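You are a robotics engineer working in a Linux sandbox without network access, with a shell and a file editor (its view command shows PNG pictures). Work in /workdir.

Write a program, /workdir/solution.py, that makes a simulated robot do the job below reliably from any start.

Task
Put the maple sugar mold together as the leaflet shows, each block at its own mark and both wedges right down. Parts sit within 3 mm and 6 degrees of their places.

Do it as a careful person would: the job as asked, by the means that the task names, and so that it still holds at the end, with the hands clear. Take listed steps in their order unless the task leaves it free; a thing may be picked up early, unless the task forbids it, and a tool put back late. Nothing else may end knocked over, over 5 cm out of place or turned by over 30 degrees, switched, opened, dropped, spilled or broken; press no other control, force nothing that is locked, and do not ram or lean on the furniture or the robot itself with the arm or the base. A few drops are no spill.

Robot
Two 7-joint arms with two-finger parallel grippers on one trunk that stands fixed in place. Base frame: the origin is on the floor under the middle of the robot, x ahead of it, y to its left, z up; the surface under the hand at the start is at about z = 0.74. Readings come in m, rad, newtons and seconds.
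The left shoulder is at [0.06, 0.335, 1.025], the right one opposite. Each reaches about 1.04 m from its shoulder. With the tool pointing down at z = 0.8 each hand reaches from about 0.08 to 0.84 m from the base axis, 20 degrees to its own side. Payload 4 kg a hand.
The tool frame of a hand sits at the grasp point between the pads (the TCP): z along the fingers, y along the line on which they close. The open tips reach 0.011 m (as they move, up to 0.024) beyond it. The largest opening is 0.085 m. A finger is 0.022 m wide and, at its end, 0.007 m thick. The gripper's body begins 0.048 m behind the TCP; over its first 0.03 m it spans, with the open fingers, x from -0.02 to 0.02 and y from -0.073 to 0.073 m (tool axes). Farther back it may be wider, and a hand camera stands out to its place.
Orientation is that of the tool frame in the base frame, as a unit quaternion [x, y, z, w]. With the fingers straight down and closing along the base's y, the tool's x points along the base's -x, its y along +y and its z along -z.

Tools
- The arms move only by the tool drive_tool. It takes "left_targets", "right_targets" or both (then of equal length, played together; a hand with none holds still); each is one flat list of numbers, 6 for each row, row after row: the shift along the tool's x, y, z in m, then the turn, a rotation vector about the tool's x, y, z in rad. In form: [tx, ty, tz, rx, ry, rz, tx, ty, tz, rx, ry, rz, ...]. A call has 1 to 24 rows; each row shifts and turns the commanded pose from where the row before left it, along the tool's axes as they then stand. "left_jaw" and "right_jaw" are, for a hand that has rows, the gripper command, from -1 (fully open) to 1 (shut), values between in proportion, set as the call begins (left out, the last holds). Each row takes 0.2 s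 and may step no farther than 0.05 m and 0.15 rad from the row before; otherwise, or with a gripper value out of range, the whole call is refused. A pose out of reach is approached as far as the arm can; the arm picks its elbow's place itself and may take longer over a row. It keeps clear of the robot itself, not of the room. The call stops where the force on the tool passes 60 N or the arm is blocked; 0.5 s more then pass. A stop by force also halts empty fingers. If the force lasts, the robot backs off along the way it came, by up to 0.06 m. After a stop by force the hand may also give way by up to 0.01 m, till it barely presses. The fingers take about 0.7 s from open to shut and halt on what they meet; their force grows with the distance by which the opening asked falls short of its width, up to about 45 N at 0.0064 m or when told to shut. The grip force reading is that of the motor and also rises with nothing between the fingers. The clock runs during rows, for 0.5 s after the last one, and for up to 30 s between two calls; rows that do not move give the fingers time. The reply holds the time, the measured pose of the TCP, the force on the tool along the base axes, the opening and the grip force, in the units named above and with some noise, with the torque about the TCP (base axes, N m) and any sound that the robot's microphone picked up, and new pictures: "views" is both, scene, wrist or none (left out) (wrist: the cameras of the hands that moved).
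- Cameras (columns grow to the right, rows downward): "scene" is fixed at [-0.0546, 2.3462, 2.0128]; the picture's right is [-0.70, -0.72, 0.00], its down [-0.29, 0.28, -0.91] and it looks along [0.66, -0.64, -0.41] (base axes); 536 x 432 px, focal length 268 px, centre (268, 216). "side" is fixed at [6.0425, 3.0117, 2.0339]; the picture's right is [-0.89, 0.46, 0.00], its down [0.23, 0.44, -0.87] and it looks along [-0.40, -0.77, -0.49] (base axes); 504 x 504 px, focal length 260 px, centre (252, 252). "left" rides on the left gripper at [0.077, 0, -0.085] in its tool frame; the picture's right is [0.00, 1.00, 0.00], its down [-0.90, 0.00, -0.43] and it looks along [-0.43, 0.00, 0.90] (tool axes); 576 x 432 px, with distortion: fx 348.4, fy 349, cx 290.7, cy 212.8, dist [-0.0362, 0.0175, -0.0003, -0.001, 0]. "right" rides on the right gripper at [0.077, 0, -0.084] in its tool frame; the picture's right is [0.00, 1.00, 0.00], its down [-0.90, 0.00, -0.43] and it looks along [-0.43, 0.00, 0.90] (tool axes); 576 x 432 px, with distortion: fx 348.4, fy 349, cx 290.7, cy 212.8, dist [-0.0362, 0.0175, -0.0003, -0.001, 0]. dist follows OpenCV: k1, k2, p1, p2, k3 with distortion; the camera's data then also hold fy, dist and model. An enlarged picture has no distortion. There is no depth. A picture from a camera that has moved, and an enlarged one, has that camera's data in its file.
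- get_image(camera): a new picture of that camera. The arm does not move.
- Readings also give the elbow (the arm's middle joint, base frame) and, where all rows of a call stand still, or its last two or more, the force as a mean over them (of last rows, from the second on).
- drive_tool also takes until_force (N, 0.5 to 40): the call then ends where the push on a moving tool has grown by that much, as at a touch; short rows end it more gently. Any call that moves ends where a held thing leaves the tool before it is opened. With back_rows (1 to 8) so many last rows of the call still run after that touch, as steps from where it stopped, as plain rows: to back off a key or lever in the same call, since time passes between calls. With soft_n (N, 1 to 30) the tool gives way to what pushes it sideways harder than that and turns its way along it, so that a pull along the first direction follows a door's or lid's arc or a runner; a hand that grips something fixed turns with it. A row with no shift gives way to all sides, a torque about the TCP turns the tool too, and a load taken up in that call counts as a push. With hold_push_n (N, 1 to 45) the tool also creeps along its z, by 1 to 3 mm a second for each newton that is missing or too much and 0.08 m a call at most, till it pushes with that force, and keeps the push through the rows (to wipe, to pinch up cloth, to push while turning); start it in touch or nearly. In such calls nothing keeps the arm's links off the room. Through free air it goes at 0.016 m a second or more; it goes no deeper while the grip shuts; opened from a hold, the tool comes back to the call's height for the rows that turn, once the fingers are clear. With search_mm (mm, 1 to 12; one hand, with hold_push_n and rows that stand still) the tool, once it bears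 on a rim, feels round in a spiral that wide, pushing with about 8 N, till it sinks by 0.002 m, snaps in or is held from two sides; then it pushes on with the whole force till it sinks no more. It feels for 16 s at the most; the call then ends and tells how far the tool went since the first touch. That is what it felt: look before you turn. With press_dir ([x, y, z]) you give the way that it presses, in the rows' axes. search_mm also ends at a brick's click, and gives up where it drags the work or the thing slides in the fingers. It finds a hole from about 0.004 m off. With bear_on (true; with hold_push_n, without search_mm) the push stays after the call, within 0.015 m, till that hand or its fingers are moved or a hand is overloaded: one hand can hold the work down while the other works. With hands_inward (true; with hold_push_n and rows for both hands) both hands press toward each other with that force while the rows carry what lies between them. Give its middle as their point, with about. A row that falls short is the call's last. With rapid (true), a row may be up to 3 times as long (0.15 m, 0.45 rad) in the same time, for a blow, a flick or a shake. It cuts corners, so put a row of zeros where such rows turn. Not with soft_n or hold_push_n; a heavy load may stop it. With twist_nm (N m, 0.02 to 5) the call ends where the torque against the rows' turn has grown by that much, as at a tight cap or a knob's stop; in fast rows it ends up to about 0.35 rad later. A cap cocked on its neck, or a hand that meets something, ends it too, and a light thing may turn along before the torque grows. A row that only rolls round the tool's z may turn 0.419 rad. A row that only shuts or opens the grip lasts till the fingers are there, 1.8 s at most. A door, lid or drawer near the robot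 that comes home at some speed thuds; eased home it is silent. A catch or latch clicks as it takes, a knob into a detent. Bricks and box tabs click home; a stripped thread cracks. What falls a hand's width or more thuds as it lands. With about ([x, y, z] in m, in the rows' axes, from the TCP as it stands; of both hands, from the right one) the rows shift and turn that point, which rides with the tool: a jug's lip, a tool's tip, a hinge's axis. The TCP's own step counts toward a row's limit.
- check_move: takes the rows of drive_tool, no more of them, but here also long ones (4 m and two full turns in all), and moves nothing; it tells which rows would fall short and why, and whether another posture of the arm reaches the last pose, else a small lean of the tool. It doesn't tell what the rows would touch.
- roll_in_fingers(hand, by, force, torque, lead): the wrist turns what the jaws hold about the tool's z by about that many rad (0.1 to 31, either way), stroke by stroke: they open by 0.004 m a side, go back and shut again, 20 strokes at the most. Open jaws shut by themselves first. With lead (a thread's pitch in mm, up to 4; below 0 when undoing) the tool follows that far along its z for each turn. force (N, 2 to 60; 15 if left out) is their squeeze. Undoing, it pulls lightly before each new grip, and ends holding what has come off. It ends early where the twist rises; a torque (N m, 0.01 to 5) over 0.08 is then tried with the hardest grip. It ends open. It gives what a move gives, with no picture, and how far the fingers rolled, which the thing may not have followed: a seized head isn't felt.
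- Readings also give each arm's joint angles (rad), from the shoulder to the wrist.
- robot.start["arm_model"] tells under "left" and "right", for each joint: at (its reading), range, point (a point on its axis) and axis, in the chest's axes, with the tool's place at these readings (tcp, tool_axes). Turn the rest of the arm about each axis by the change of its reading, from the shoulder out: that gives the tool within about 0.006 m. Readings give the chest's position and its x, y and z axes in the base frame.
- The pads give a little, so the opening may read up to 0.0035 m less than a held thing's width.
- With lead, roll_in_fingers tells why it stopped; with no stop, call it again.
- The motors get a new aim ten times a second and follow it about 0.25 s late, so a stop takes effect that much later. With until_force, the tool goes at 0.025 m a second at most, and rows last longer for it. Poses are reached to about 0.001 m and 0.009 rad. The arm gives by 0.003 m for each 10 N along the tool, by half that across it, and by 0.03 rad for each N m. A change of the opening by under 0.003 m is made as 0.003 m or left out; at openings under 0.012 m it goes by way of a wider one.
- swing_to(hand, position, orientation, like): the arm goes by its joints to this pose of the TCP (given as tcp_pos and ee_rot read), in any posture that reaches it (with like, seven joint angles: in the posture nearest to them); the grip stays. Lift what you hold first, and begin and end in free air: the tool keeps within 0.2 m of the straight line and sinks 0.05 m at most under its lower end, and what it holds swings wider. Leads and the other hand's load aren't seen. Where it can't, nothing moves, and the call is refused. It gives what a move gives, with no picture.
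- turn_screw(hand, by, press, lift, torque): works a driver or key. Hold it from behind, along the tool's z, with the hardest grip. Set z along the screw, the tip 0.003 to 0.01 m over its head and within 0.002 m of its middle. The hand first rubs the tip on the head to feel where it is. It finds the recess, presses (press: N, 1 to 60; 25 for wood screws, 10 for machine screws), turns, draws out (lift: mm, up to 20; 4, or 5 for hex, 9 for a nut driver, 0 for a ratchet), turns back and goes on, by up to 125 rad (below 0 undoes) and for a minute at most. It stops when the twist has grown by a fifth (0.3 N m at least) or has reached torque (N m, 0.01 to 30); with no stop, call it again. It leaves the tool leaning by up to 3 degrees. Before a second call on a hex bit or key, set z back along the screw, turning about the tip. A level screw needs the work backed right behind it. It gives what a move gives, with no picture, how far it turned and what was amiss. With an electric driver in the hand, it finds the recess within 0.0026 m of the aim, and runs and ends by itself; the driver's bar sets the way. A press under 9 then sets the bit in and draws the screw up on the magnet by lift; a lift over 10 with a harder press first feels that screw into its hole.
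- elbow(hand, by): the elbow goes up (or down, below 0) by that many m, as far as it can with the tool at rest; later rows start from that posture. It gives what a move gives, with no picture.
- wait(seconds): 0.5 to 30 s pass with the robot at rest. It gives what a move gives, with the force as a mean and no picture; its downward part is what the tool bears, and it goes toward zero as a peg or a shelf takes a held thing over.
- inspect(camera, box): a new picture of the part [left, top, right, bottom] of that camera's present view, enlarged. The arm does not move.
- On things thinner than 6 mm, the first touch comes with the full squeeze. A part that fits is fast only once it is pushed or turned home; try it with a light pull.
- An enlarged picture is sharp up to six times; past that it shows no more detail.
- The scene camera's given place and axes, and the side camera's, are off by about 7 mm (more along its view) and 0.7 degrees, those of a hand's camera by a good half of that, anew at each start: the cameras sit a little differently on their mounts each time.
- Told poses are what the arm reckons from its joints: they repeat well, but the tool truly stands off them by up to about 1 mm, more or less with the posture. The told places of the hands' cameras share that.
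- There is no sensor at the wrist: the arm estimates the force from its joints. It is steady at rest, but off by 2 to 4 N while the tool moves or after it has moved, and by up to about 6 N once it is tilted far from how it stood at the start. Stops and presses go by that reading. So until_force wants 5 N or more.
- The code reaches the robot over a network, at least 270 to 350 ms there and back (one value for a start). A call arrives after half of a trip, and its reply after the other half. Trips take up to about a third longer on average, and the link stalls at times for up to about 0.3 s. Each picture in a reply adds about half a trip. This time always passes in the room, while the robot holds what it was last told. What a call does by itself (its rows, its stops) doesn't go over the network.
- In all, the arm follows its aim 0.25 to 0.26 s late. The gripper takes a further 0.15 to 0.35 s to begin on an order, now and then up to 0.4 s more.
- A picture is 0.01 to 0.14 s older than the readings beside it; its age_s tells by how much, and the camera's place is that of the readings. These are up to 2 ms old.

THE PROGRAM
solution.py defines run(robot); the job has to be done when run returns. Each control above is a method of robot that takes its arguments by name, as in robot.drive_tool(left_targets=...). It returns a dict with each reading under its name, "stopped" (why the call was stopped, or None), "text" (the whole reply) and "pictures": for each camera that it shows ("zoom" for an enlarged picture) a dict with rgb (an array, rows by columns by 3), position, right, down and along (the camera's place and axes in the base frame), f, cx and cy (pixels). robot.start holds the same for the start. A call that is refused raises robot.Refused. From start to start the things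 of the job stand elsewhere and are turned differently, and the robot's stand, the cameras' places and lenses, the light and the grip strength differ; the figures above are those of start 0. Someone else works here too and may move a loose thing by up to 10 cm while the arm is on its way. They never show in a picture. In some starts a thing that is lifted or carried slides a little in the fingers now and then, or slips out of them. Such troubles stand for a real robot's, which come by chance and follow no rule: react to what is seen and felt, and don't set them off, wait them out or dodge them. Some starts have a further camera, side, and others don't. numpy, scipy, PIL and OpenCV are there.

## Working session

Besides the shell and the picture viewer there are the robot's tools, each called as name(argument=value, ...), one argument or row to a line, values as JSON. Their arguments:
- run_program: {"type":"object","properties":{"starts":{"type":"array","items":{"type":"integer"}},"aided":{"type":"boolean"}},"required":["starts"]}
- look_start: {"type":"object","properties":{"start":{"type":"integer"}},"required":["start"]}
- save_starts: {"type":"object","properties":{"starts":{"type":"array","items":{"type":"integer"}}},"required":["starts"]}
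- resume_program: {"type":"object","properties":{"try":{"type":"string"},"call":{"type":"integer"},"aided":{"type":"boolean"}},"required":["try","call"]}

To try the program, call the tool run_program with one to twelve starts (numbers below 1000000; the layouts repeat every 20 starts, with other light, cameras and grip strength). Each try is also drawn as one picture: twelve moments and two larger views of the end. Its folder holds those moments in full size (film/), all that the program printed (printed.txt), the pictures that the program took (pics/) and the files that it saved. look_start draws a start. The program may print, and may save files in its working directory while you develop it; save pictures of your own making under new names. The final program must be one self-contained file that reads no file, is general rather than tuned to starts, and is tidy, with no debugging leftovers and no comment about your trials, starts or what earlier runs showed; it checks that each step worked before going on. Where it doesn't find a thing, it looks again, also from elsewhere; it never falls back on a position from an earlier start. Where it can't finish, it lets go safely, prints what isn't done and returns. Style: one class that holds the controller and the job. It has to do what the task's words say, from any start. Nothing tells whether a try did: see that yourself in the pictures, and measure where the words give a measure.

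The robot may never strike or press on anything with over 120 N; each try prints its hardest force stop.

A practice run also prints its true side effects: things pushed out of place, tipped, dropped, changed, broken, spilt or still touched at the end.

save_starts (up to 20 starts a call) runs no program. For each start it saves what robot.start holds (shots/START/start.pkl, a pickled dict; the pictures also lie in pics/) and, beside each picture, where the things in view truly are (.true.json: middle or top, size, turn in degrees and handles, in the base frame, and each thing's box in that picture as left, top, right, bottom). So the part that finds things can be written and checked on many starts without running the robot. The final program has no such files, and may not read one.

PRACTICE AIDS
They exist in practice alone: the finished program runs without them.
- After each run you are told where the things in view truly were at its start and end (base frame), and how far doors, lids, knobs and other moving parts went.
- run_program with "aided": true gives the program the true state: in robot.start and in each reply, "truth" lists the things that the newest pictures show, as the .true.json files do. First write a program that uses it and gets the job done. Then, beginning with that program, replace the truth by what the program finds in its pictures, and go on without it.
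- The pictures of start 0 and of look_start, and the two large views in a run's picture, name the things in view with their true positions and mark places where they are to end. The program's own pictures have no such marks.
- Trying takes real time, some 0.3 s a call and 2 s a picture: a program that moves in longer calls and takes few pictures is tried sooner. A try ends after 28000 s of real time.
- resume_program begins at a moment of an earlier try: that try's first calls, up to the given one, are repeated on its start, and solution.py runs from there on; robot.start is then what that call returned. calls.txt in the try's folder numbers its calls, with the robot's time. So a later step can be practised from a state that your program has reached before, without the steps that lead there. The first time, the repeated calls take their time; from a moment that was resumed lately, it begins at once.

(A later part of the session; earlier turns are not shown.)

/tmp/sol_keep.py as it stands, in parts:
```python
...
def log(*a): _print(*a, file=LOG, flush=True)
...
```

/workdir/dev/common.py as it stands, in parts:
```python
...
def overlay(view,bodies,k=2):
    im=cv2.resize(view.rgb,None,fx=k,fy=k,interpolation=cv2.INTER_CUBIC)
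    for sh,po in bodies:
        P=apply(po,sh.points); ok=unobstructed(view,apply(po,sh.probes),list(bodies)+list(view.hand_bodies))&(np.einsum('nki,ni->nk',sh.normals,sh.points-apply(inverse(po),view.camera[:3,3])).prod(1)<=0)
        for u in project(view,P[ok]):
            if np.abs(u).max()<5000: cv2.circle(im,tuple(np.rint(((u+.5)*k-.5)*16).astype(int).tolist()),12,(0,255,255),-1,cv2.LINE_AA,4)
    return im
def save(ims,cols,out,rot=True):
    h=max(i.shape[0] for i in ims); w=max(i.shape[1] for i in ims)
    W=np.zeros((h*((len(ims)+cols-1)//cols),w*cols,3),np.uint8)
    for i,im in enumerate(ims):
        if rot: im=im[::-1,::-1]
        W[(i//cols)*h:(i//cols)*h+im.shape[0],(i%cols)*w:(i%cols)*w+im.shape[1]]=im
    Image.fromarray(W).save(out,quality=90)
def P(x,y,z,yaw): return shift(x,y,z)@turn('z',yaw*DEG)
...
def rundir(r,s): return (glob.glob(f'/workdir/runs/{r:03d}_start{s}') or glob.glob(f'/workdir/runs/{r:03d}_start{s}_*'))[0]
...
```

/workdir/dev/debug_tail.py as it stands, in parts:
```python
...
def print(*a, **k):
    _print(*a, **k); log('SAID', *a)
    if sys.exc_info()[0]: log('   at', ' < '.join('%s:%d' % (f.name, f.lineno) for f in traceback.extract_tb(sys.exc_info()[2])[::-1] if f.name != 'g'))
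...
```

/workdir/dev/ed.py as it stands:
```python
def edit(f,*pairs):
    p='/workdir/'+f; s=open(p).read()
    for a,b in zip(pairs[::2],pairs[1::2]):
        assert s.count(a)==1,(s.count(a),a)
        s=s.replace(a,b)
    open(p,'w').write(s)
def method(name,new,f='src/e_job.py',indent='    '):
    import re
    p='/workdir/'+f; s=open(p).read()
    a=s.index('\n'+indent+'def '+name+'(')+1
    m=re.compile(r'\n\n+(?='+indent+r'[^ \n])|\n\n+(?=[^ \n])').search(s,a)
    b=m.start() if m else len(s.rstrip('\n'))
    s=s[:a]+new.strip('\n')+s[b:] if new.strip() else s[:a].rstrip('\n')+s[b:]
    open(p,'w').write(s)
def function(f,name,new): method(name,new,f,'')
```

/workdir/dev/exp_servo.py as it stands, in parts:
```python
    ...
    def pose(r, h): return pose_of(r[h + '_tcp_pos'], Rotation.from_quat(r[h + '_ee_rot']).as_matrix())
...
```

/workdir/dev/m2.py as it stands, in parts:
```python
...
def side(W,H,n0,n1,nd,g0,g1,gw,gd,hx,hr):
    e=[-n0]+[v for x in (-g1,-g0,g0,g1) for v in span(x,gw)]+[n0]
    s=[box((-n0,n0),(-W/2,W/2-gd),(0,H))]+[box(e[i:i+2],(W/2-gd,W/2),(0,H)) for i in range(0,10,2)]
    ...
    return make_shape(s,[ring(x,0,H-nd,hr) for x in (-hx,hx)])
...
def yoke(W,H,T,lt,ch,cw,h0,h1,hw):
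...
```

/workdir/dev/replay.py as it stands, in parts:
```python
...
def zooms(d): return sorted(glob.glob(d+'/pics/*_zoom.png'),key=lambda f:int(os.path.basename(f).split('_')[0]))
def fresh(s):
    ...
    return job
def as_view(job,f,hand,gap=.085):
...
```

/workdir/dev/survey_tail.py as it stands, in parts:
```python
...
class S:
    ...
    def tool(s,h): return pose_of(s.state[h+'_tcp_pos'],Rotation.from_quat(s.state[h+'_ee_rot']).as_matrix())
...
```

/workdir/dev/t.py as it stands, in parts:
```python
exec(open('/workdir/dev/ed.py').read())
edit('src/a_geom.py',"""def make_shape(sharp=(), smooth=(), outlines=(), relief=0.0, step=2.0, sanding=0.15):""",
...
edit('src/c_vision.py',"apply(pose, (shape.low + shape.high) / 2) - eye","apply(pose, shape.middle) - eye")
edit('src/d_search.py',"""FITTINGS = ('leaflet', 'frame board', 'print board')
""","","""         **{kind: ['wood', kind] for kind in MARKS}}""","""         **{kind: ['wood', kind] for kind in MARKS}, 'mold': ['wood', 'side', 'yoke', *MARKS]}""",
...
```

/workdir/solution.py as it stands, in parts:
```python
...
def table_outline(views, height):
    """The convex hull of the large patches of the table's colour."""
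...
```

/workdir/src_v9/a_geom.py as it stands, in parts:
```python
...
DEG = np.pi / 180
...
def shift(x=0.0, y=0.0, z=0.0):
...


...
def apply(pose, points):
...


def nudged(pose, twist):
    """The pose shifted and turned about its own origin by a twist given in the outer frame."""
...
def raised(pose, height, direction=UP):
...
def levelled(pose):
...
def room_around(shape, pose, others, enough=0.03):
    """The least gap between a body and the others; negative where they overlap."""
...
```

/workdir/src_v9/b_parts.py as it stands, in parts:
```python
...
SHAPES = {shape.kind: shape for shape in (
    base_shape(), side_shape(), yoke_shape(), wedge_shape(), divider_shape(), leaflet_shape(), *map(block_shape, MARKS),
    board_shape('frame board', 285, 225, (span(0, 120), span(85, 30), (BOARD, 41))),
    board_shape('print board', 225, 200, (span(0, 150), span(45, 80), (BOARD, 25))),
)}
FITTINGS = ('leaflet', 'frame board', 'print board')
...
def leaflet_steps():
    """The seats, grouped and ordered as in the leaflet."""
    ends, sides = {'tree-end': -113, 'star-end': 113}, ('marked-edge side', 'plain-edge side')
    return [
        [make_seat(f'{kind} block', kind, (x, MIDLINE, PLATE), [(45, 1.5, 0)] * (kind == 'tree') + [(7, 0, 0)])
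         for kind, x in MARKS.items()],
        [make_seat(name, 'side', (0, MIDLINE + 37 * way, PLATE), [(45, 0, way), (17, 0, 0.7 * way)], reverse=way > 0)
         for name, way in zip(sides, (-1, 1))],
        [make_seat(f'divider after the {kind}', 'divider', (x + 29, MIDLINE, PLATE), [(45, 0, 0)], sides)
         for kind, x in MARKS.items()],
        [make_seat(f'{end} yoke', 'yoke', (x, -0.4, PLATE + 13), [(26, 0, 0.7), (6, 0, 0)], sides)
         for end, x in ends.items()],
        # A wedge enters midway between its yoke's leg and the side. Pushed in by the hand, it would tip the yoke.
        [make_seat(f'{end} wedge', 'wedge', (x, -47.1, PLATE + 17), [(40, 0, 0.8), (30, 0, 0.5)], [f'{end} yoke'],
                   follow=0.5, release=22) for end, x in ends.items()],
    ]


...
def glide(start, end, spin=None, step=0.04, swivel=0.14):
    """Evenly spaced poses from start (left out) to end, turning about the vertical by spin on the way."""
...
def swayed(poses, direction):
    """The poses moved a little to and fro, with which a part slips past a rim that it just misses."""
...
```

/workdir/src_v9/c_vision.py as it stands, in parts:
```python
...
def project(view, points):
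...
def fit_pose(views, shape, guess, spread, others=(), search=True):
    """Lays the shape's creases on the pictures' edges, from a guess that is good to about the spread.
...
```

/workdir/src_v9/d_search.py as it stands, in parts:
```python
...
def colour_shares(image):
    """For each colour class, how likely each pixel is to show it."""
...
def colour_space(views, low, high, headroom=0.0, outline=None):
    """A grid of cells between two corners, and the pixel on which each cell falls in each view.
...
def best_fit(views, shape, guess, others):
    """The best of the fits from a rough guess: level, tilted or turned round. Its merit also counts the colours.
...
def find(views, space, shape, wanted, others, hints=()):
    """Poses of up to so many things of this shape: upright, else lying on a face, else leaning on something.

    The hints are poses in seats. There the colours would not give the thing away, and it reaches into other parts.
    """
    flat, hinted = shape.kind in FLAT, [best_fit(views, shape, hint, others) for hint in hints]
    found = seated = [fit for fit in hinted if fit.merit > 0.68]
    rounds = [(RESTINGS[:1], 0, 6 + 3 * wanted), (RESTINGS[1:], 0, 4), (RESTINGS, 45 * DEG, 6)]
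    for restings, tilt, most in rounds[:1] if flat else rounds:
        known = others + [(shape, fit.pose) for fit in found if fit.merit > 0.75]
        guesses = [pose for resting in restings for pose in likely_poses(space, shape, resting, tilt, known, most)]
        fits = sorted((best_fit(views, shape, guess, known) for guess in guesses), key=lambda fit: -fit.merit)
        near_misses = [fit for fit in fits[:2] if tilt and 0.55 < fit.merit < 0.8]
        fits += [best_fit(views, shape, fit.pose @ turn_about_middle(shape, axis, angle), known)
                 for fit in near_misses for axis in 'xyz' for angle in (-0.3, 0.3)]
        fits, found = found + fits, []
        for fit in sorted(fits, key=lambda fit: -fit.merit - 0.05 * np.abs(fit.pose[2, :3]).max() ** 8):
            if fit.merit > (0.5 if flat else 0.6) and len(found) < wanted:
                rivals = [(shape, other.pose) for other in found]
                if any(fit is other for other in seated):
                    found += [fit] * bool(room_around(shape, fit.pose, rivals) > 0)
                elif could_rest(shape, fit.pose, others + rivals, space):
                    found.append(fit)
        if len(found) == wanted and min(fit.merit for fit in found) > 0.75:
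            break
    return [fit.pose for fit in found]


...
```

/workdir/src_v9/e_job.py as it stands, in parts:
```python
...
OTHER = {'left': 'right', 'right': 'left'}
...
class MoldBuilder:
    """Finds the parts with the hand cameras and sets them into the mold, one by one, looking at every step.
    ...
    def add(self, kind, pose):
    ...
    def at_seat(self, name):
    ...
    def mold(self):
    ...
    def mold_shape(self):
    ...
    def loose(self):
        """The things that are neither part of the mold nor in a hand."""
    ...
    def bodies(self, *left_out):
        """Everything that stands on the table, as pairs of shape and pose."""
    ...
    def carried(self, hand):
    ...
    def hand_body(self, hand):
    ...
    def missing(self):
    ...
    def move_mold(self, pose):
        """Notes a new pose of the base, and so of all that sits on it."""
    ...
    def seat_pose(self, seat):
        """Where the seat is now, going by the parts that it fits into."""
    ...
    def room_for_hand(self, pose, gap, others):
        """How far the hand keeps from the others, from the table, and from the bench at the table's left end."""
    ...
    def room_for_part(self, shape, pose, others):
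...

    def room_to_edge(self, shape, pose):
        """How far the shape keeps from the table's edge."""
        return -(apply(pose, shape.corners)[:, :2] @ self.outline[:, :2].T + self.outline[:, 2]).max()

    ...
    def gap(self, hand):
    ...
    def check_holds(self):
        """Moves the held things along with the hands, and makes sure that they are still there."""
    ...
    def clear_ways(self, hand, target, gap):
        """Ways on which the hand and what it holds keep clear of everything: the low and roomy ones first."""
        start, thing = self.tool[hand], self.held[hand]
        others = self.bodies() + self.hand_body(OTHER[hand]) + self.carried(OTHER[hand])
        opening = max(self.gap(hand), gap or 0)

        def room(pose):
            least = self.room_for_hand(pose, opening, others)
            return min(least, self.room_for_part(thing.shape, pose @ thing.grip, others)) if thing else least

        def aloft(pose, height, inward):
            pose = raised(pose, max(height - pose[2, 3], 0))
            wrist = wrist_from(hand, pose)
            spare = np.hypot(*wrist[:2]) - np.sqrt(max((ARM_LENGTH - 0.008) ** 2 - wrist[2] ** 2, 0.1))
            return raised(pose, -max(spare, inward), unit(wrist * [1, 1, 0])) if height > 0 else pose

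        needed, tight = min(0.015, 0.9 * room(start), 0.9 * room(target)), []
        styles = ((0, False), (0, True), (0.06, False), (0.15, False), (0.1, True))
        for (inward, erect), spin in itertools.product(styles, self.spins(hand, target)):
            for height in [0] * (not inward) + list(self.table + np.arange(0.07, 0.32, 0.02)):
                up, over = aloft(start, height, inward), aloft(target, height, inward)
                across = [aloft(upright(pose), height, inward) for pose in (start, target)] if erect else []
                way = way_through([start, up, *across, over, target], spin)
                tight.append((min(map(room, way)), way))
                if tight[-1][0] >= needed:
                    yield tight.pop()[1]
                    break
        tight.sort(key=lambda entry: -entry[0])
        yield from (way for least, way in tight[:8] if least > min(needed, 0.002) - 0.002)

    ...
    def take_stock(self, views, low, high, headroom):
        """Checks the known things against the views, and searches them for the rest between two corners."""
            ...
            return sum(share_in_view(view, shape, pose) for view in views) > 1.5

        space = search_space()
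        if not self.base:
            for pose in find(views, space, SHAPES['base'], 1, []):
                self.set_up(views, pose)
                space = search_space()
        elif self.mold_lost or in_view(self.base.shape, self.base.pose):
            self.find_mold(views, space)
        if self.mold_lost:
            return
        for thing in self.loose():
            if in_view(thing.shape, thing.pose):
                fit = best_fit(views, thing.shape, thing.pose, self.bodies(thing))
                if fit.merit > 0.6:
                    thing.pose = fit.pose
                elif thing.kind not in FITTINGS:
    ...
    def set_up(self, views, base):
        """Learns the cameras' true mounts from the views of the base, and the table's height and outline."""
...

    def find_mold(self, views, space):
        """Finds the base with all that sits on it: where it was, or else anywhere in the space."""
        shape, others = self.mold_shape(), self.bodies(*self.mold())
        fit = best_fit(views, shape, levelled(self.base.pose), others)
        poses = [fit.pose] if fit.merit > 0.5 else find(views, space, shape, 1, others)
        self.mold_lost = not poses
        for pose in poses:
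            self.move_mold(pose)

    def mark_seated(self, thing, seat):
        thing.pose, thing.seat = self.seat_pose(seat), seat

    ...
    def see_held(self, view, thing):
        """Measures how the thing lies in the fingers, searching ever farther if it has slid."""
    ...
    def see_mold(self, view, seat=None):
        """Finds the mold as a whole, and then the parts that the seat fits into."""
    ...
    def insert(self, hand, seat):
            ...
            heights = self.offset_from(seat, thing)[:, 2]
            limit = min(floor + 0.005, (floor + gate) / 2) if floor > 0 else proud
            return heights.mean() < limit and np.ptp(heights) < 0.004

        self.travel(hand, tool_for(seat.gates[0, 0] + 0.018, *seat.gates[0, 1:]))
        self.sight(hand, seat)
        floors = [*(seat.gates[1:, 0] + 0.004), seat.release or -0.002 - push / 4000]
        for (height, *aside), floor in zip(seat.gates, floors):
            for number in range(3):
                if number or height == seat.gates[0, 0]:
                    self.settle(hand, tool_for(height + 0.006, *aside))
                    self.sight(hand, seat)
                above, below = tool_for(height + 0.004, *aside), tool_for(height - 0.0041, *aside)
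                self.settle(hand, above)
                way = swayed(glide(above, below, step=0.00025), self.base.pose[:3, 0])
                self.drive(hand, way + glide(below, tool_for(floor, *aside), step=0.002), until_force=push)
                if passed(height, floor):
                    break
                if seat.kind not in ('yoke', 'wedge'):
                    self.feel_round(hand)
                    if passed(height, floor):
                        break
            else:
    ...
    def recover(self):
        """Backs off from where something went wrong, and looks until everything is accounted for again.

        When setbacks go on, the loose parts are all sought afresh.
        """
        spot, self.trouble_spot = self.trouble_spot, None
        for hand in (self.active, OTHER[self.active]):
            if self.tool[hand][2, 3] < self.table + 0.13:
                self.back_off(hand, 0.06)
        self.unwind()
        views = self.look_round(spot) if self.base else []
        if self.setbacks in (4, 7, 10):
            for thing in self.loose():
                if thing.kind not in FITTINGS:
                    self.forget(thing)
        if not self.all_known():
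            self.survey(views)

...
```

View /workdir/pics/t.jpg

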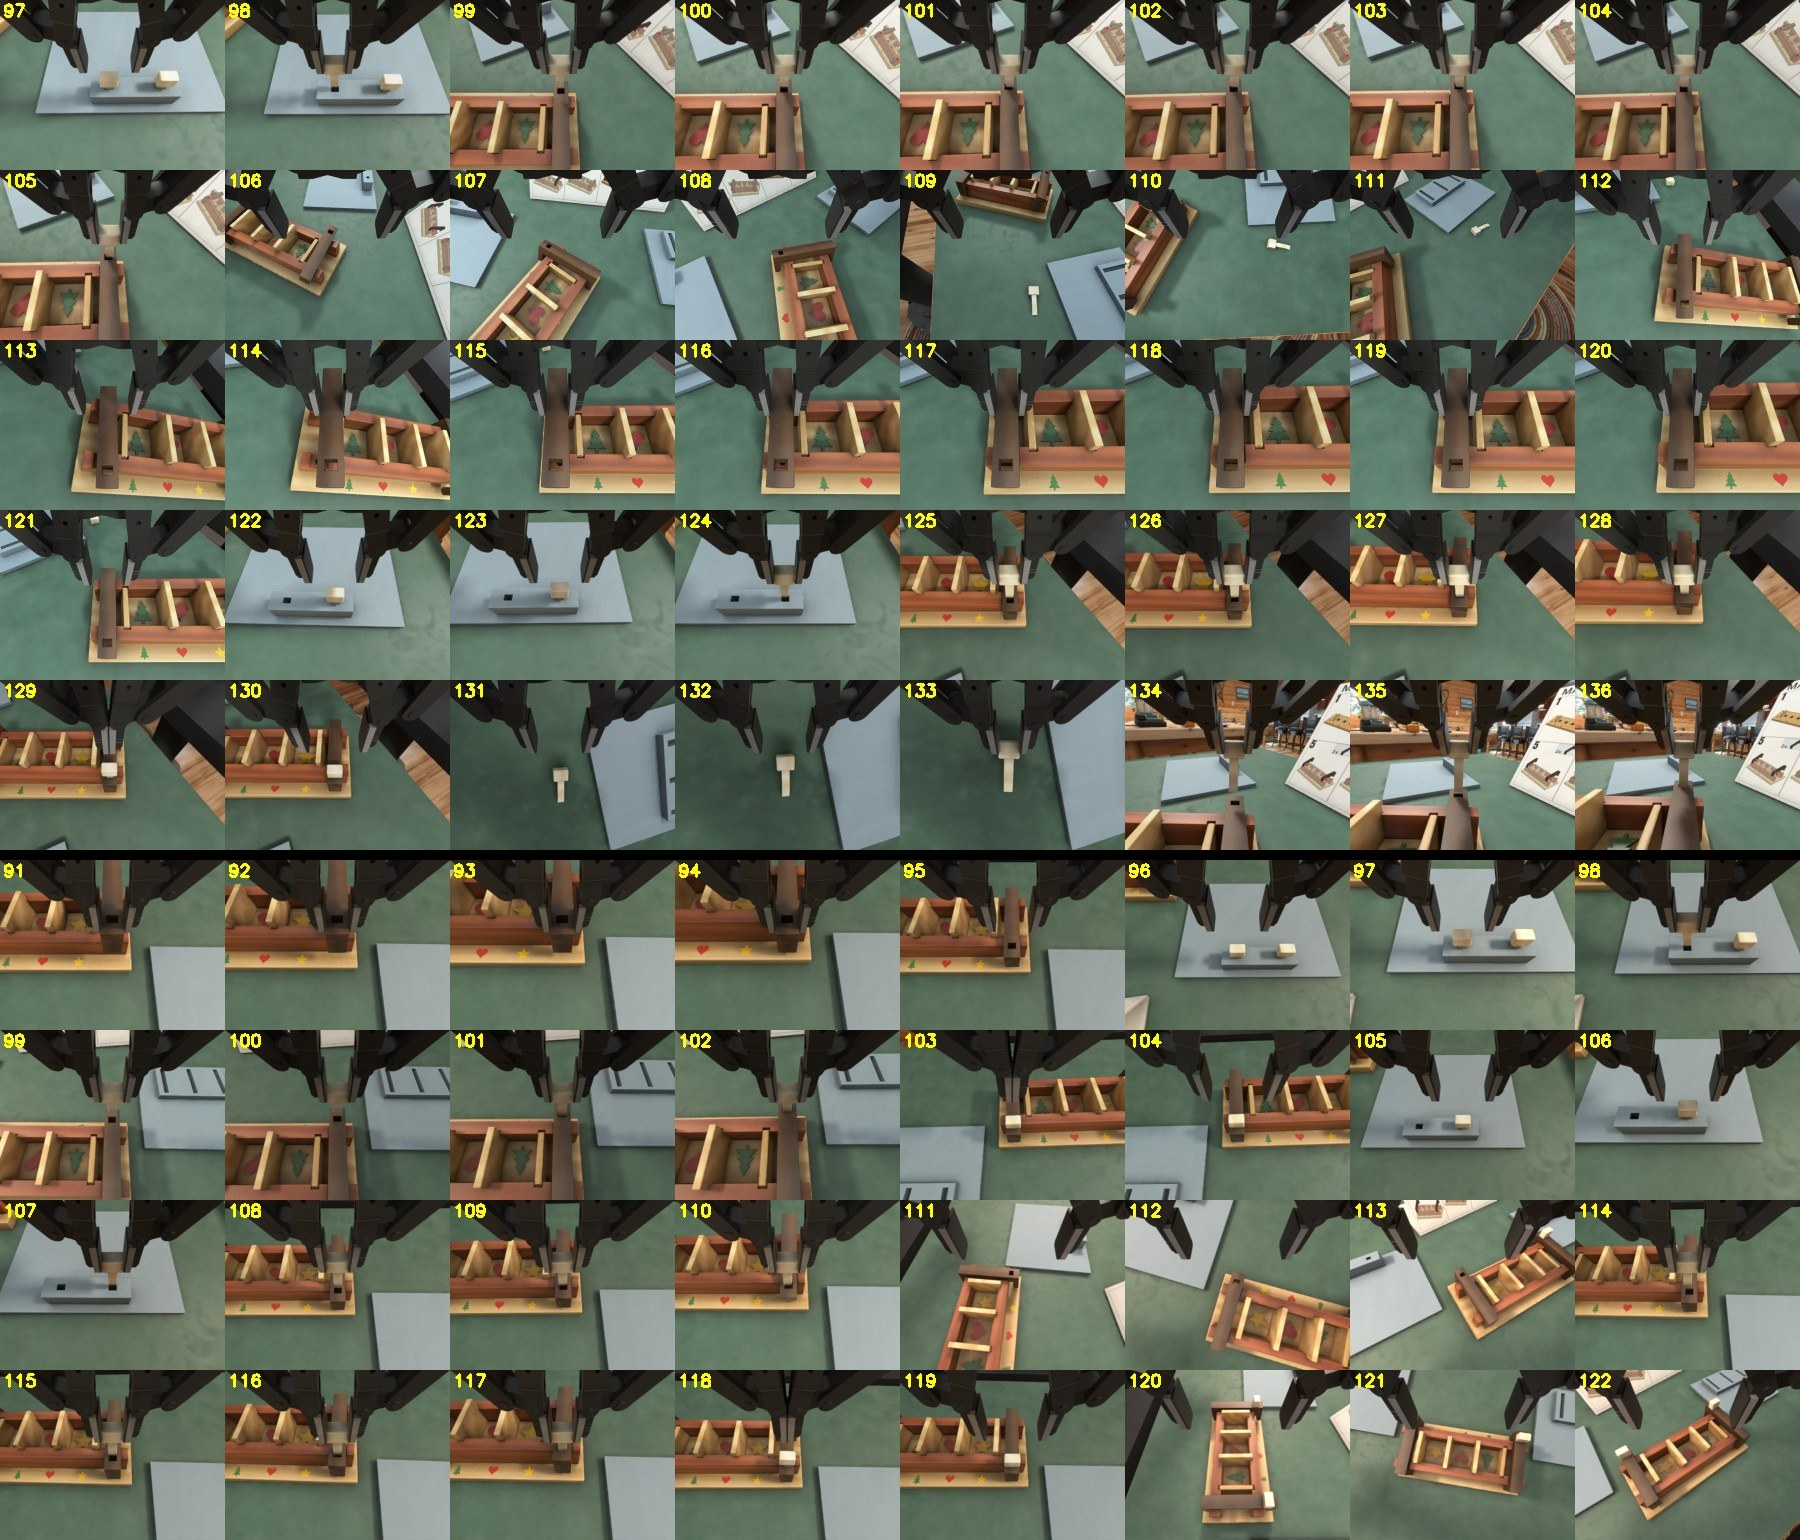

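```bash
cd /workdir && cat > dev/wedgefit.py <<'EOF'
exec(open('/workdir/dev/replay.py').read().split("if __name__")[0])
def calibrated(r,s):
    job=fresh(s); F=zooms(rundir(r,s)); f='/tmp/mount%d_%d.pkl'%(r,s)
    if not os.path.exists(f):
        V=[as_view(job,f_,h) for f_,h in zip(F[:10],['right']*5+['left']*5)]
        sp=colour_space(V,(.2,-.72,.742),(1.05,.72,.83),.02); job.set_up(V,find(V,sp,SHAPES['base'],1,[])[0]); pickle.dump((job.mount,job.table),open(f,'wb'))
    job.mount,job.table=pickle.load(open(f,'rb')); job.things=[]; return job,F
def staged(r,s,base,seat_name,n0,hand='left'):
    job,F=calibrated(r,s); job.add('base',P(base[0],base[1],job.table,base[2]))
    for seat in itertools.chain(*job.steps[:4]): job.add(seat.kind,None); job.mark_seated(job.things[-1],seat)
    seat=next(x for x in job.steps[4] if x.name==seat_name); v=as_view(job,F[n0-1],hand,.022)
    best=max((fit_pose([v],job.mold_shape(),nudged(job.base.pose,[dx,dy,0,0,0,0]),[.006,.006,.002,.003,.003,.04]) for dx in (-.01,0,.01) for dy in (-.01,0,.01)),key=lambda f:f.support)
    job.move_mold(best.pose); job.add('wedge',None); w=job.things[-1]; job.held[hand]=w; w.width=.022
    w.pose=max((fit_pose([v],w.shape,raised(job.seat_pose(seat),h),[.003]*3+[.03]*3,job.bodies()) for h in (.055,.058,.061)),key=lambda f:f.support).pose; w.grip=inverse(v.tool)@w.pose
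    return job,F,seat,w
CASES=[(37,218,(.407,-.057,93),'star-end wedge',[114,115,116]),(37,218,(.407,-.057,93),'tree-end wedge',[105,106,107,108]),(37,217,(.44,-.071,91),'star-end wedge',[108,109,110]),(37,217,(.44,-.071,91),'star-end wedge',[114,115,116,117]),(37,214,(.517,.064,150),'tree-end wedge',[99,100,101,102,103,104,105])]
if __name__=='__main__':
    ims=[]
    for r,s,base,name,ns in CASES:
        if s==218:
            job,F=calibrated(r,s); V=[as_view(job,F[n-1],'right') for n in (94,95,96)]
            sp=colour_space(V,(.2,-.3,.742),(.7,.3,.83),.02); job.add('base',np.eye(4))
            for seat in itertools.chain(*job.steps[:3]): job.add(seat.kind,None); job.mark_seated(job.things[-1],seat)
            p=find(V,sp,job.mold_shape(),1,[])[0]; base=(p[0,3],p[1,3],np.arctan2(p[1,0],p[0,0])/DEG)
        job,F,seat,w=staged(r,s,base,name,ns[0]); print(s,name,np.round(base,3))
        for n in ns:
            v=as_view(job,F[n-1],'left',.022); w.pose=v.tool@w.grip
            try: job.see_held(v,w); job.see_mold(v,seat); note=''
            except RuntimeError as e: note=str(e)
            y=job.at_seat(seat.mates[0]); into=inverse(job.base.pose)
            yf=fit_pose([v],y.shape,y.pose,[.002,.002,.002,.08,.01,.02],job.bodies(y)+job.carried('left'))
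            wf=fit_pose([v],w.shape,w.pose,[.0015]*3+[.02]*3,job.bodies())
            print(' ',n,'tip',(into@w.pose)[:3,3]*1e3,'tilt',(into@w.pose)[:2,2]/DEG,'%.2f'%wf.support,'| slot',apply(into@y.pose,np.array([0,-.0467,.044]))*1e3,'free',apply(into@yf.pose,np.array([0,-.0467,.044]))*1e3,'%.1f'%((into@yf.pose)[1,2]/DEG),'%.2f'%yf.support,'| aim y %.1f'%((into@job.seat_pose(seat))[1,3]*1e3+.8),note)
            if n in ns[1:3]:
                u=project(v,w.pose[:3,3]); im=overlay(v,job.bodies()+job.carried('left'),4); x,y_=((u+.5)*4).astype(int); ims.append(im[y_-240:y_+280,x-170:x+170])
    save(ims,5,'/workdir/pics/t.jpg')
EOF
time python dev/wedgefit.py
```

```text
218 star-end wedge [ 0.41 -0.06 91.78]
  114 tip [112.14 -48.38  95.52] tilt [-0.86 -0.47] 0.83 | slot [112.9  -47.59  75.  ] free [112.93 -47.6   75.19] 0.2 0.94 | aim y -46.6 
  115 tip [111.94 -47.82  81.77] tilt [-0.34 -0.3 ] 0.82 | slot [112.88 -47.64  75.  ] free [112.92 -47.63  75.09] 0.1 0.92 | aim y -46.6 
  116 tip [111.37 -51.96  75.27] tilt [0.3 0.7] 0.78 | slot [112.88 -47.64  75.  ] free [112.58 -43.42  78.73] 0.1 0.48 | aim y -46.6 the star-end yoke is out of its seat
218 tree-end wedge [ 0.41 -0.06 91.78]
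  105 tip [-112.39  -47.21   94.07] tilt [-0.52 -0.05] 0.80 | slot [-113.03  -47.43   74.99] free [-113.    -47.     73.91] 0.3 0.94 | aim y -46.5 
  106 tip [-112.95  -47.93   83.3 ] tilt [-0.08 -0.37] 0.80 | slot [-113.02  -47.45   74.98] free [-112.96  -47.01   73.83] 0.2 0.96 | aim y -46.5 
  107 tip [-112.59  -46.63   69.14] tilt [-0.22  0.12] 0.79 | slot [-113.07  -47.56   74.98] free [-113.02  -47.15   73.96] 0.3 0.94 | aim y -46.5 
  108 tip [-112.75  -47.94   56.8 ] tilt [-0.6   0.35] 0.82 | slot [-113.31  -47.49   74.94] free [-113.28  -46.94   73.67] 0.1 0.95 | aim y -46.5 
217 star-end wedge [ 0.44 -0.07 91.  ]
  108 tip [113.35 -47.99  95.01] tilt [-0.25 -0.48] 0.83 | slot [112.99 -47.59  74.94] free [113.03 -47.3   74.21] 0.0 0.94 | aim y -46.6 
  109 tip [112.3  -48.17  83.1 ] tilt [ 1.74 -0.42] 0.85 | slot [112.99 -47.69  74.95] free [113.03 -47.46  74.38] 0.0 0.92 | aim y -46.6 
  110 tip [111.48 -51.37  75.34] tilt [2.58 0.33] 0.86 | slot [112.99 -47.69  74.95] free [112.77 -45.63  76.06] 0.1 0.48 | aim y -46.6 the star-end yoke is out of its seat
217 star-end wedge [ 0.44 -0.07 91.  ]
  114 tip [112.17 -43.6   88.63] tilt [ 0.03 -1.19] 0.73 | slot [113.14 -47.47  74.95] free [113.14 -47.05  73.79] 0.1 0.91 | aim y -46.5 
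  115 tip [114.11 -45.36  81.27] tilt [ 1.37 -0.12] 0.80 | slot [113.21 -47.52  74.95] free [113.18 -47.18  73.96] 0.1 0.92 | aim y -46.5 
  116 tip [113.62 -46.32  69.94] tilt [1.44 0.44] 0.84 | slot [113.08 -47.37  74.97] free [113.08 -47.24  74.72] 0.0 0.93 | aim y -46.4 
  117 tip [112.46 -46.01  56.75] tilt [ 2.01 -0.18] 0.88 | slot [112.58 -45.81  74.94] free [112.51 -45.48  74.27] -0.0 0.91 | aim y -45.7 
214 tree-end wedge [  0.52   0.06 150.  ]
  99 tip [-110.04  -42.19   94.32] tilt [-2.11 -2.45] 0.73 | slot [-113.2   -46.34   75.01] free [-113.25  -46.11   75.49] 0.1 0.90 | aim y -45.9 
  100 tip [-112.46  -46.17   81.84] tilt [-0.06  1.72] 0.74 | slot [-113.27  -46.02   75.01] free [-113.28  -45.83   75.31] 0.1 0.92 | aim y -45.8 
  101 tip [-114.13  -46.35   74.5 ] tilt [ 0.73 -0.45] 0.77 | slot [-113.77  -46.71   75.04] free [-113.84  -46.71   74.84] -1.5 0.92 | aim y -46.1 
  102 tip [-113.71  -46.24   81.22] tilt [-0.33  1.02] 0.76 | slot [-113.58  -46.16   75.03] free [-113.66  -45.75   75.79] 0.4 0.90 | aim y -45.8 
  103 tip [-114.61  -45.15   74.91] tilt [ 0.94 -0.55] 0.78 | slot [-113.79  -46.5    75.06] free [-113.82  -45.75   76.56] 1.0 0.93 | aim y -46.0 
  104 tip [-113.8   -46.41   81.13] tilt [-0.48  0.8 ] 0.76 | slot [-113.76  -46.03   75.02] free [-113.88  -45.6    75.81] 0.5 0.90 | aim y -45.8 
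  105 tip [-115.18  -47.51   74.62] tilt [ 0.83 -0.08] 0.78 | slot [-113.82  -47.24   75.03] free [-113.9   -47.19   74.82] -2.5 0.90 | aim y -46.4 
real	1m7.476s
user	1m55.829s
sys	0m3.854s
```

View /workdir/pics/t.jpg

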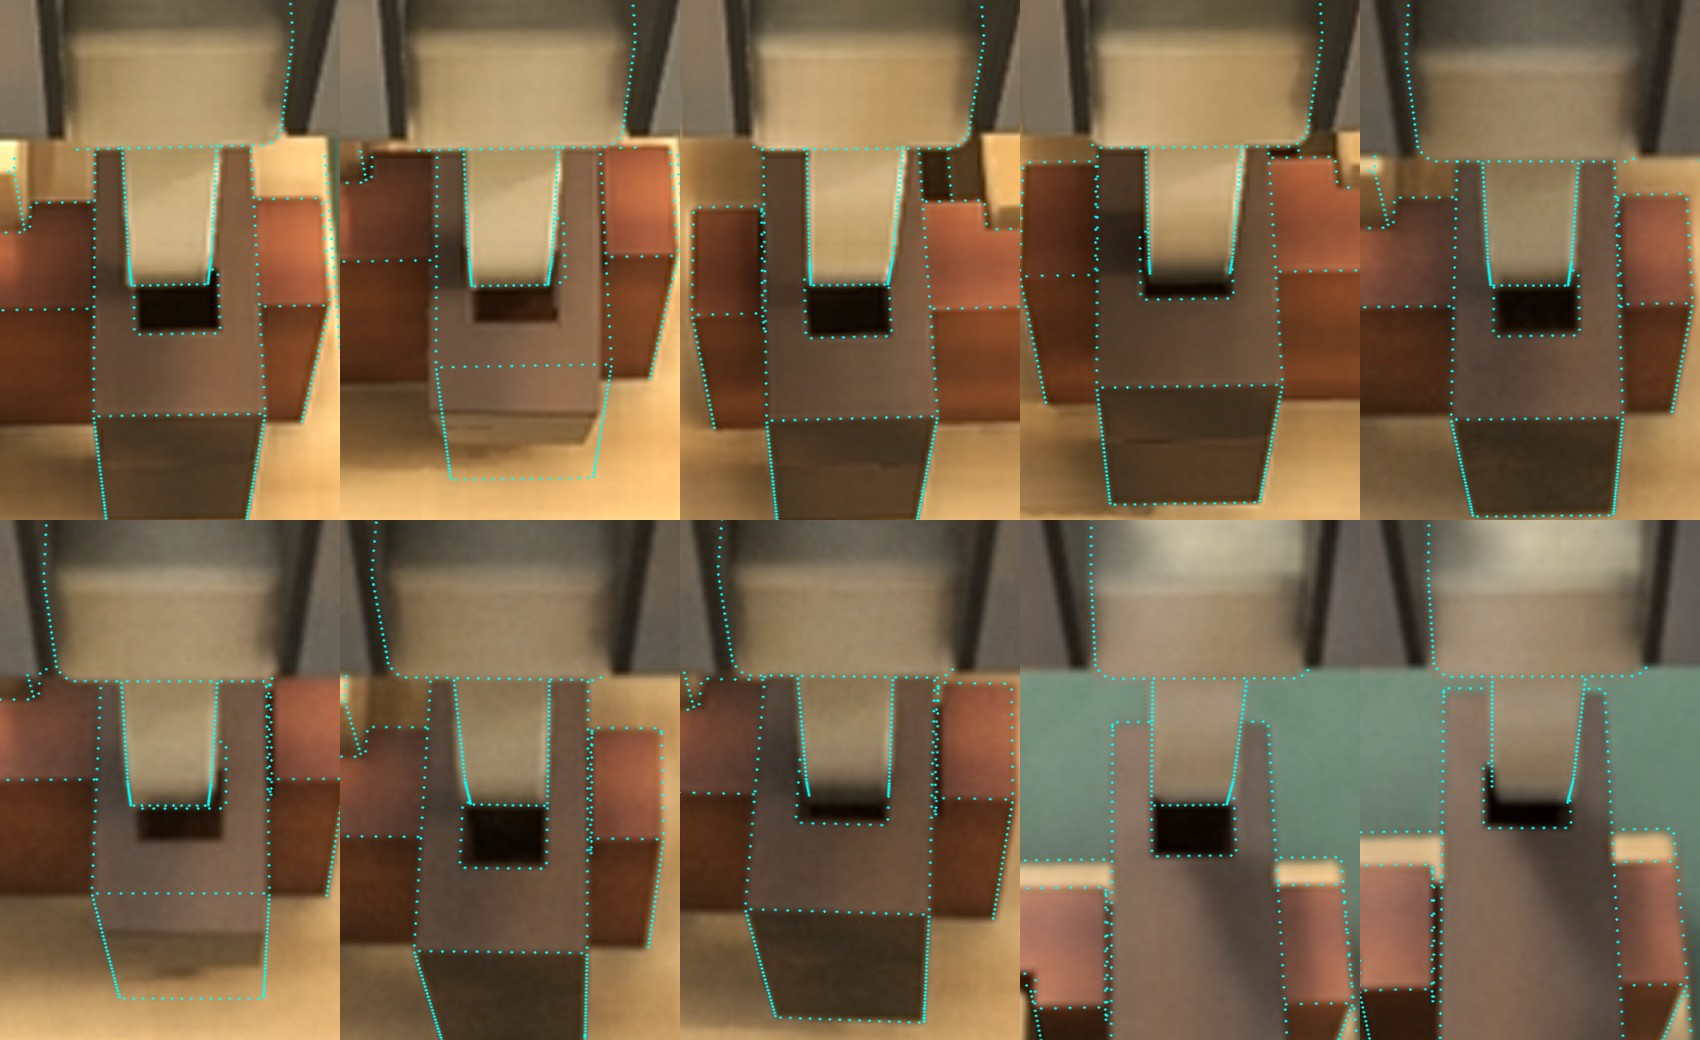

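```bash
cd /workdir && grep -n -A12 "^def swayed" src/*.py; cat > /tmp/a.py <<'EOF'
import glob,re,numpy as np
n=f=0; rows=[]
for d in sorted(glob.glob('/workdir/runs/02[5-9]_start*')+glob.glob('/workdir/runs/03[013]_start*')):
    try: L=open(d+'/log.txt').read().split('CHECKPOINT')
    except OSError: continue
    for b in L:
        if re.search(r"CHOOSE wedge \w+ \['\w+-end wedge'\].* of \d ",b) and 'offset' in b:
            O=[np.array(re.sub(r'[\[\]]',' ',l.split('offset')[1]).split(),float) for l in b.split('\n') if l.startswith('   offset')]
            M=[((o[:3]+o[3:])/2).round(1) for o in O]; n+=1
            ok=len(M)==4 and 'SAID' not in b
            if len(M)>2 and M[2][2]<37: rows.append(M[2])
            if not ok: f+=1; print(d[-12:],[m.tolist() for m in M][1:6],re.findall('SAID (.*)',b))
print(n,f); R=np.array(rows); print(len(R),R.mean(0),R.std(0))
EOF
python /tmp/a.py | cut -c1-230
```

```text
src/b_parts.py:291:def swayed(poses, direction):
src/b_parts.py-292-    """The poses moved a little to and fro, with which a part slips past a rim that it just misses."""
src/b_parts.py-293-    return [raised(pose, 0.0011 * np.sin(index * np.pi / 4), direction) for index, pose in enumerate(poses)]
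src/b_parts.py-294-
src/b_parts.py-295-
src/b_parts.py-296-def rows_through(poses):
src/b_parts.py-297-    """The drive rows that lead from the first pose through the others."""
src/b_parts.py-298-    return [twist_between(np.eye(4), inverse(one) @ other) for one, other in zip(poses, poses[1:])]
025_start100 [[-0.1, 0.5, 45.9], [0.3, 0.5, 20.7]] []
025_start100 [[-0.6, 0.4, 45.2], [-0.8, 1.4, 21.2]] []
025_start103 [[0.4, 0.2, 45.1], [-0.2, 0.8, 21.4]] []
025_start103 [[0.1, -0.0, 45.7], [-0.0, -3.5, 35.7], [0.5, -0.1, 45.9], [-0.5, 0.2, 20.6]] []
025_start106 [[-0.4, 0.2, 47.6], [0.2, 0.0, 22.2]] []
025_start106 [[0.5, -0.0, 45.8], [0.4, 0.3, 21.4]] []
025_start107 [[0.6, 0.5, 46.0], [0.5, 0.3, 22.7]] []
025_start107 [[-0.4, 0.3, 46.3], [0.1, 0.8, 23.3]] []
026_start105 [[-0.5, 0.9, 46.4], [0.4, 1.5, 21.7]] []
026_start105 [[-0.1, 1.0, 46.3], [-0.3, 1.6, 21.7]] []
027_start108 [[0.3, 0.2, 46.8], [0.3, 0.9, 21.6]] []
027_start108 [[0.4, 0.4, 46.7], [0.6, -0.5, 22.6]] []
027_start109 [[0.1, 0.4, 45.7], [-0.2, 0.2, 22.2]] []
027_start109 [[0.2, 0.3, 44.5], [-0.7, 0.4, 23.2]] []
027_start111 [[0.1, 0.8, 45.7], [-0.4, 1.2, 21.8]] []
027_start111 [[0.1, 0.6, 46.0], [0.0, -0.3, 20.6]] []
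027_start112 [[0.3, -0.7, 46.5], [-0.0, 0.4, 22.4]] []
027_start112 [[0.4, -0.1, 46.6], [-0.0, 0.6, 22.9]] []
027_start113 [[0.6, 0.4, 46.9], [0.0, 0.3, 22.4]] []
027_start113 [[-0.2, 0.4, 46.3], [-0.2, 0.0, 21.6]] []
027_start115 [[0.3, 0.0, 45.6], [0.1, -1.7, 39.7], [-0.4, -1.8, 44.8], [0.2, 0.4, 22.6]] []
027_start115 [[-0.4, 0.1, 46.9], [-0.4, 0.6, 21.7]] []
027_start118 [[0.8, 0.7, 46.5]] ['Setback: the tree-end yoke is out of its seat.']
027_start118 [] ['Setback: the tree-end yoke is out of its seat.']
027_start118 [[-0.0, 0.9, 45.4], [-0.5, -0.0, 21.5]] []
028_start118 [[1.0, 0.3, 46.3]] ['Setback: the tree-end yoke is out of its seat.']
030_start117 [[0.0, -0.1, 46.4], [-0.5, -0.5, 39.4], [-1.4, -0.1, 46.0], [-0.6, 0.2, 39.6], [-0.7, 0.7, 46.4]] []
030_start119 [[-0.3, 1.1, 46.4], [-0.2, 1.5, 36.8]] ['Setback: the star-end yoke is out of its seat.']
030_start119 [[1.0, 3.2, 45.5], [0.1, 1.9, 35.4]] ['Setback: the star-end yoke is out of its seat.']
030_start120 [[-0.6, 0.8, 47.2], [-0.5, 1.1, 39.1], [-0.4, 1.8, 46.0], [-0.3, 1.3, 35.3], [-0.2, 0.9, 20.9]] []
030_start122 [[0.4, 0.6, 46.3], [-0.8, 1.0, 40.2], [-0.7, 1.0, 47.5], [0.1, 1.0, 37.3], [-0.2, 0.4, 24.1]] []
030_start124 [[-0.5, 0.7, 46.3], [0.1, 0.9, 36.2], [0.4, -0.2, 24.7], [0.2, -0.0, 38.1], [0.3, -0.1, 24.1]] ['Setback: the tree-end wedge does not go in.']
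030_start124 [[-0.1, 0.4, 47.4], [0.1, 1.2, 37.5], [0.0, 1.2, 48.0], [-0.0, 0.9, 37.5], [0.0, 0.4, 48.1]] ['Setback: the tree-end wedge does not go in.']
46 33
37 [1.89189189e-02 5.75675676e-01 2.78459459e+01] [0.39238552 0.89182637 6.80296416]
```

```bash
cd /workdir && cat > dev/lost218.py <<'EOF'
exec(open('/workdir/dev/wedgefit.py').read().split("CASES=")[0])
import time
job,F,seat,w=staged(37,218,(.407,-.057,91.8),'star-end wedge',114)
job.add('wedge',None); job.mark_seated(job.things[-1],job.steps[4][0]); w.pose=shift(.38,.42,1)
job.add('frame board',P(.575,.25,job.table,-90)); job.add('print board',P(.553,-.36,job.table,-93)); job.add('leaflet',P(.837,-.108,job.table,86))
job.outline=np.array([[1,0,-1.1],[-1,0,.2],[0,1,-.6],[0,-1,-.7]]); job.setbacks=1
V=[as_view(job,F[n-1],'right') for n in (117,118,119)]; p=np.array([.45,.06])
def show(tag):
    b=job.base.pose; print(tag,'lost',job.mold_lost,b[:3,3]*1e3,np.arctan2(b[1,0],b[0,0])/DEG,'missing',job.missing(),'seated',len(job.mold())-1,[(t.kind,(apply(t.pose,t.shape.middle)*1e3).round(),(np.arctan2(t.pose[1,0],t.pose[0,0])/DEG).round()) for t in job.loose() if t.kind not in FITTINGS])
show('before')
for v in V: v.shares=colour_shares(v.image)
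sh=job.mold_shape(); others=job.bodies(*job.mold()); f=best_fit(V,sh,P(.4,-.022,job.table,87),others)
print('true pose merit %.2f support %.2f'%(f.merit,f.support),f.pose[:3,3]*1e3,'room',[(o[0].kind,round(room_around(sh,f.pose,[o]),4)) for o in others])
t0=time.process_time(); job.take_stock(V,p-.22,p+.22,.07); show('after %.0fs'%(time.process_time()-t0))
EOF
python dev/lost218.py
```

```text
before lost True [410.01 -63.25 738.4 ] 91.37521403427127 missing {} seated 11 []
true pose merit 0.67 support 0.67 [400.91 -21.65 739.13] room [('frame board', np.float64(-0.0079)), ('print board', 0.03), ('leaflet', 0.03)]
after 32s lost True [410.01 -63.25 738.4 ] 91.37521403427127 missing {} seated 11 []
```

```bash
cd /workdir && cat > /tmp/e.py <<'EOF'
exec(open('/workdir/dev/ed.py').read())
function('src/b_parts.py','swayed','''def swayed(poses, direction, width):
    """The poses moved a little to and fro, with which a part slips past a rim that it just misses."""
    return [raised(pose, width * np.sin(index * np.pi / 4), direction) for index, pose in enumerate(poses)]
''')
edit('src/b_parts.py',"[(40, 0, 0.8), (30, 0, 0.5)]","[(40, 0, 1.6), (30, 0, 0.5)]",
"        # A wedge enters midway between its yoke's leg and the side. Pushed in by the hand, it would tip the yoke.",
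"        # A wedge enters near the side, which bears the yoke. Pushed right in by the hand, it would tip the yoke.")
edit('src/d_search.py',
"                if any(fit is other for other in seated):","                if shape.kind == 'mold' or any(fit is other for other in seated):",
"    The hints are poses in seats. There the colours would not give the thing away, and it reaches into other parts.\n",
"    The hints are poses in seats. There the colours would not give the thing away, and it reaches into other parts.\n    The mold may stand where other things were, having pushed them aside.\n")
method('find_mold','''    def find_mold(self, views, space):
        """Finds the base with all that sits on it: where it was, or else anywhere in the space."""
        shape, others = self.mold_shape(), self.bodies(*self.mold())
        fits = [best_fit(views, shape, levelled(self.base.pose), others)]
        if fits[0].merit < 0.65:
            fits += [best_fit(views, shape, pose, others) for pose in find(views, space, shape, 1, others)]
        best = max(fits, key=lambda fit: fit.merit)
        self.mold_lost = best.merit < 0.5
        if not self.mold_lost:
            self.move_mold(best.pose)
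''')
edit('src/e_job.py',
'''            for number in range(3):
                if number or height == seat.gates[0, 0]:
''','''            first = height == seat.gates[0, 0]
            # A yoke soon tips under a wedge that misses its slot, so the wedge comes down slower and sways wider.
            step, sway = (0.000125, 0.0017) if first and seat.kind == 'wedge' else (0.00025, 0.0011)
            for number in range(3):
                if number or first:
''',
"way = swayed(glide(above, below, step=0.00025), self.base.pose[:3, 0])",
"way = swayed(glide(above, below, step=step), self.base.pose[:3, 0], sway + 0.0003 * number)",
"if self.tool[hand][2, 3] < self.table + 0.13:","if self.tool[hand][2, 3] < self.table + (0.2 if self.held[hand] else 0.16):")
EOF
python /tmp/e.py; python dev/lost218.py; sed -n '/^def glide/,/^def way_through/p' src/b_parts.py
```

```text
before lost True [410.01 -63.25 738.4 ] 91.37521403427127 missing {} seated 11 []
true pose merit 0.67 support 0.67 [400.91 -21.65 739.13] room [('frame board', np.float64(-0.0079)), ('print board', 0.03), ('leaflet', 0.03)]
after 44s lost False [400.89 -21.63 739.14] 86.86248771189913 missing {} seated 10 [('yoke', array([401., 101., 798.]), np.float64(107.0))]
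def glide(start, end, spin=None, step=0.04, swivel=0.14):
    """Evenly spaced poses from start (left out) to end, turning about the vertical by spin on the way."""
    spin = wrapped(heading(end) - heading(start)) if spin is None else spin
    rest = twist_between(start, turn('z', -spin) @ end)[3:]
    way = end[:3, 3] - start[:3, 3]
    count = int(np.ceil(max(np.linalg.norm(way) / step, (abs(spin) + np.linalg.norm(rest)) / swivel, 1)))
    return [nudged(nudged(start, np.r_[way, rest] * share), np.r_[0, 0, 0, 0, 0, spin * share])
            for share in np.arange(1, count + 1) / count]


def way_through(corners, spin):
```

```bash
cd /workdir && cat > /tmp/e.py <<'EOF'
exec(open('/workdir/dev/ed.py').read())
edit('src/e_job.py',
'''    def room_to_edge(self, shape, pose):''','''    def room_at(self, hand, pose, gap):
        """How far the hand at this pose, and what it holds, keep from everything else."""
        thing, others = self.held[hand], self.bodies() + self.hand_body(OTHER[hand]) + self.carried(OTHER[hand])
        least = self.room_for_hand(pose, gap, others)
        return min(least, self.room_for_part(thing.shape, pose @ thing.grip, others)) if thing else least

    def room_to_edge(self, shape, pose):''',
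'''        start, thing = self.tool[hand], self.held[hand]
        others = self.bodies() + self.hand_body(OTHER[hand]) + self.carried(OTHER[hand])
        opening = max(self.gap(hand), gap or 0)

        def room(pose):
            least = self.room_for_hand(pose, opening, others)
            return min(least, self.room_for_part(thing.shape, pose @ thing.grip, others)) if thing else least
''','''        start, opening = self.tool[hand], max(self.gap(hand), gap or 0)

        def room(pose):
            return self.room_at(hand, pose, opening)
''',
"if self.tool[hand][2, 3] < self.table + (0.2 if self.held[hand] else 0.16):",
"if self.tool[hand][2, 3] < self.table + 0.13 or self.room_at(hand, self.tool[hand], self.gap(hand)) < 0.02:")
EOF
python /tmp/e.py; awk 'length>120' src/*.py; grep -n -B1 -A6 "^def hand_at" src/b_parts.py; cat > dev/state218.py <<'EOF'
exec(open('/workdir/dev/wedgefit.py').read().split("CASES=")[0])
job,F,seat,w=staged(37,218,(.407,-.057,91.8),'star-end wedge',114)
v=as_view(job,F[113],'left',.022); job.see_mold(v,seat); job.see_held(v,w); w.troubles=0
job.add('wedge',None); job.mark_seated(job.things[-1],job.steps[4][0])
job.add('frame board',P(.575,.25,job.table,-90)); job.add('print board',P(.553,-.36,job.table,-93)); job.add('leaflet',P(.837,-.108,job.table,86))
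V=[as_view(job,f_,h) for f_,h in zip(F[:10],['right']*5+['left']*5)]; hull=table_outline(V,job.table); job.outline,job.left_edge=hull.equations,hull.max_bound[1]
job.mold_lost=False; job.active='left'; job.base_moves=1
for t in job.things: del t.shape
pickle.dump(({k:v for k,v in vars(job).items() if k not in('robot','readings','park','can_work_at')},0,0),open('/workdir/dev/s218.pkl','wb'))
EOF
python dev/state218.py; dev/make.sh; cat >> solution.py <<'EOF'
RESUME = '/workdir/dev/s218.pkl'
_build = MoldBuilder.build
def build(self):
    self.aim = dict(self.tool); self.check_holds(); self.setbacks = 1; self.held['left'].troubles = 1
    self.trouble_spot = (self.tool['left'] @ shift(z=0.03))[:3, 3]
    _build(self)
MoldBuilder.build = build
EOF
```

```text
164-
165:def hand_at(gap):
166-    """The whole hand, the jaws that its camera sees, and what lies behind the fingers, at this opening."""
167-    return hand_parts(int(np.clip(round(gap / MM), 0, 85)))
168-
169-
170-# Where a kind can be gripped: the middle and size of a box, a cost for each axis along which the jaws may close,
171-# and a cost for each centimetre between the grip and the box's middle.
2016 solution.py
```

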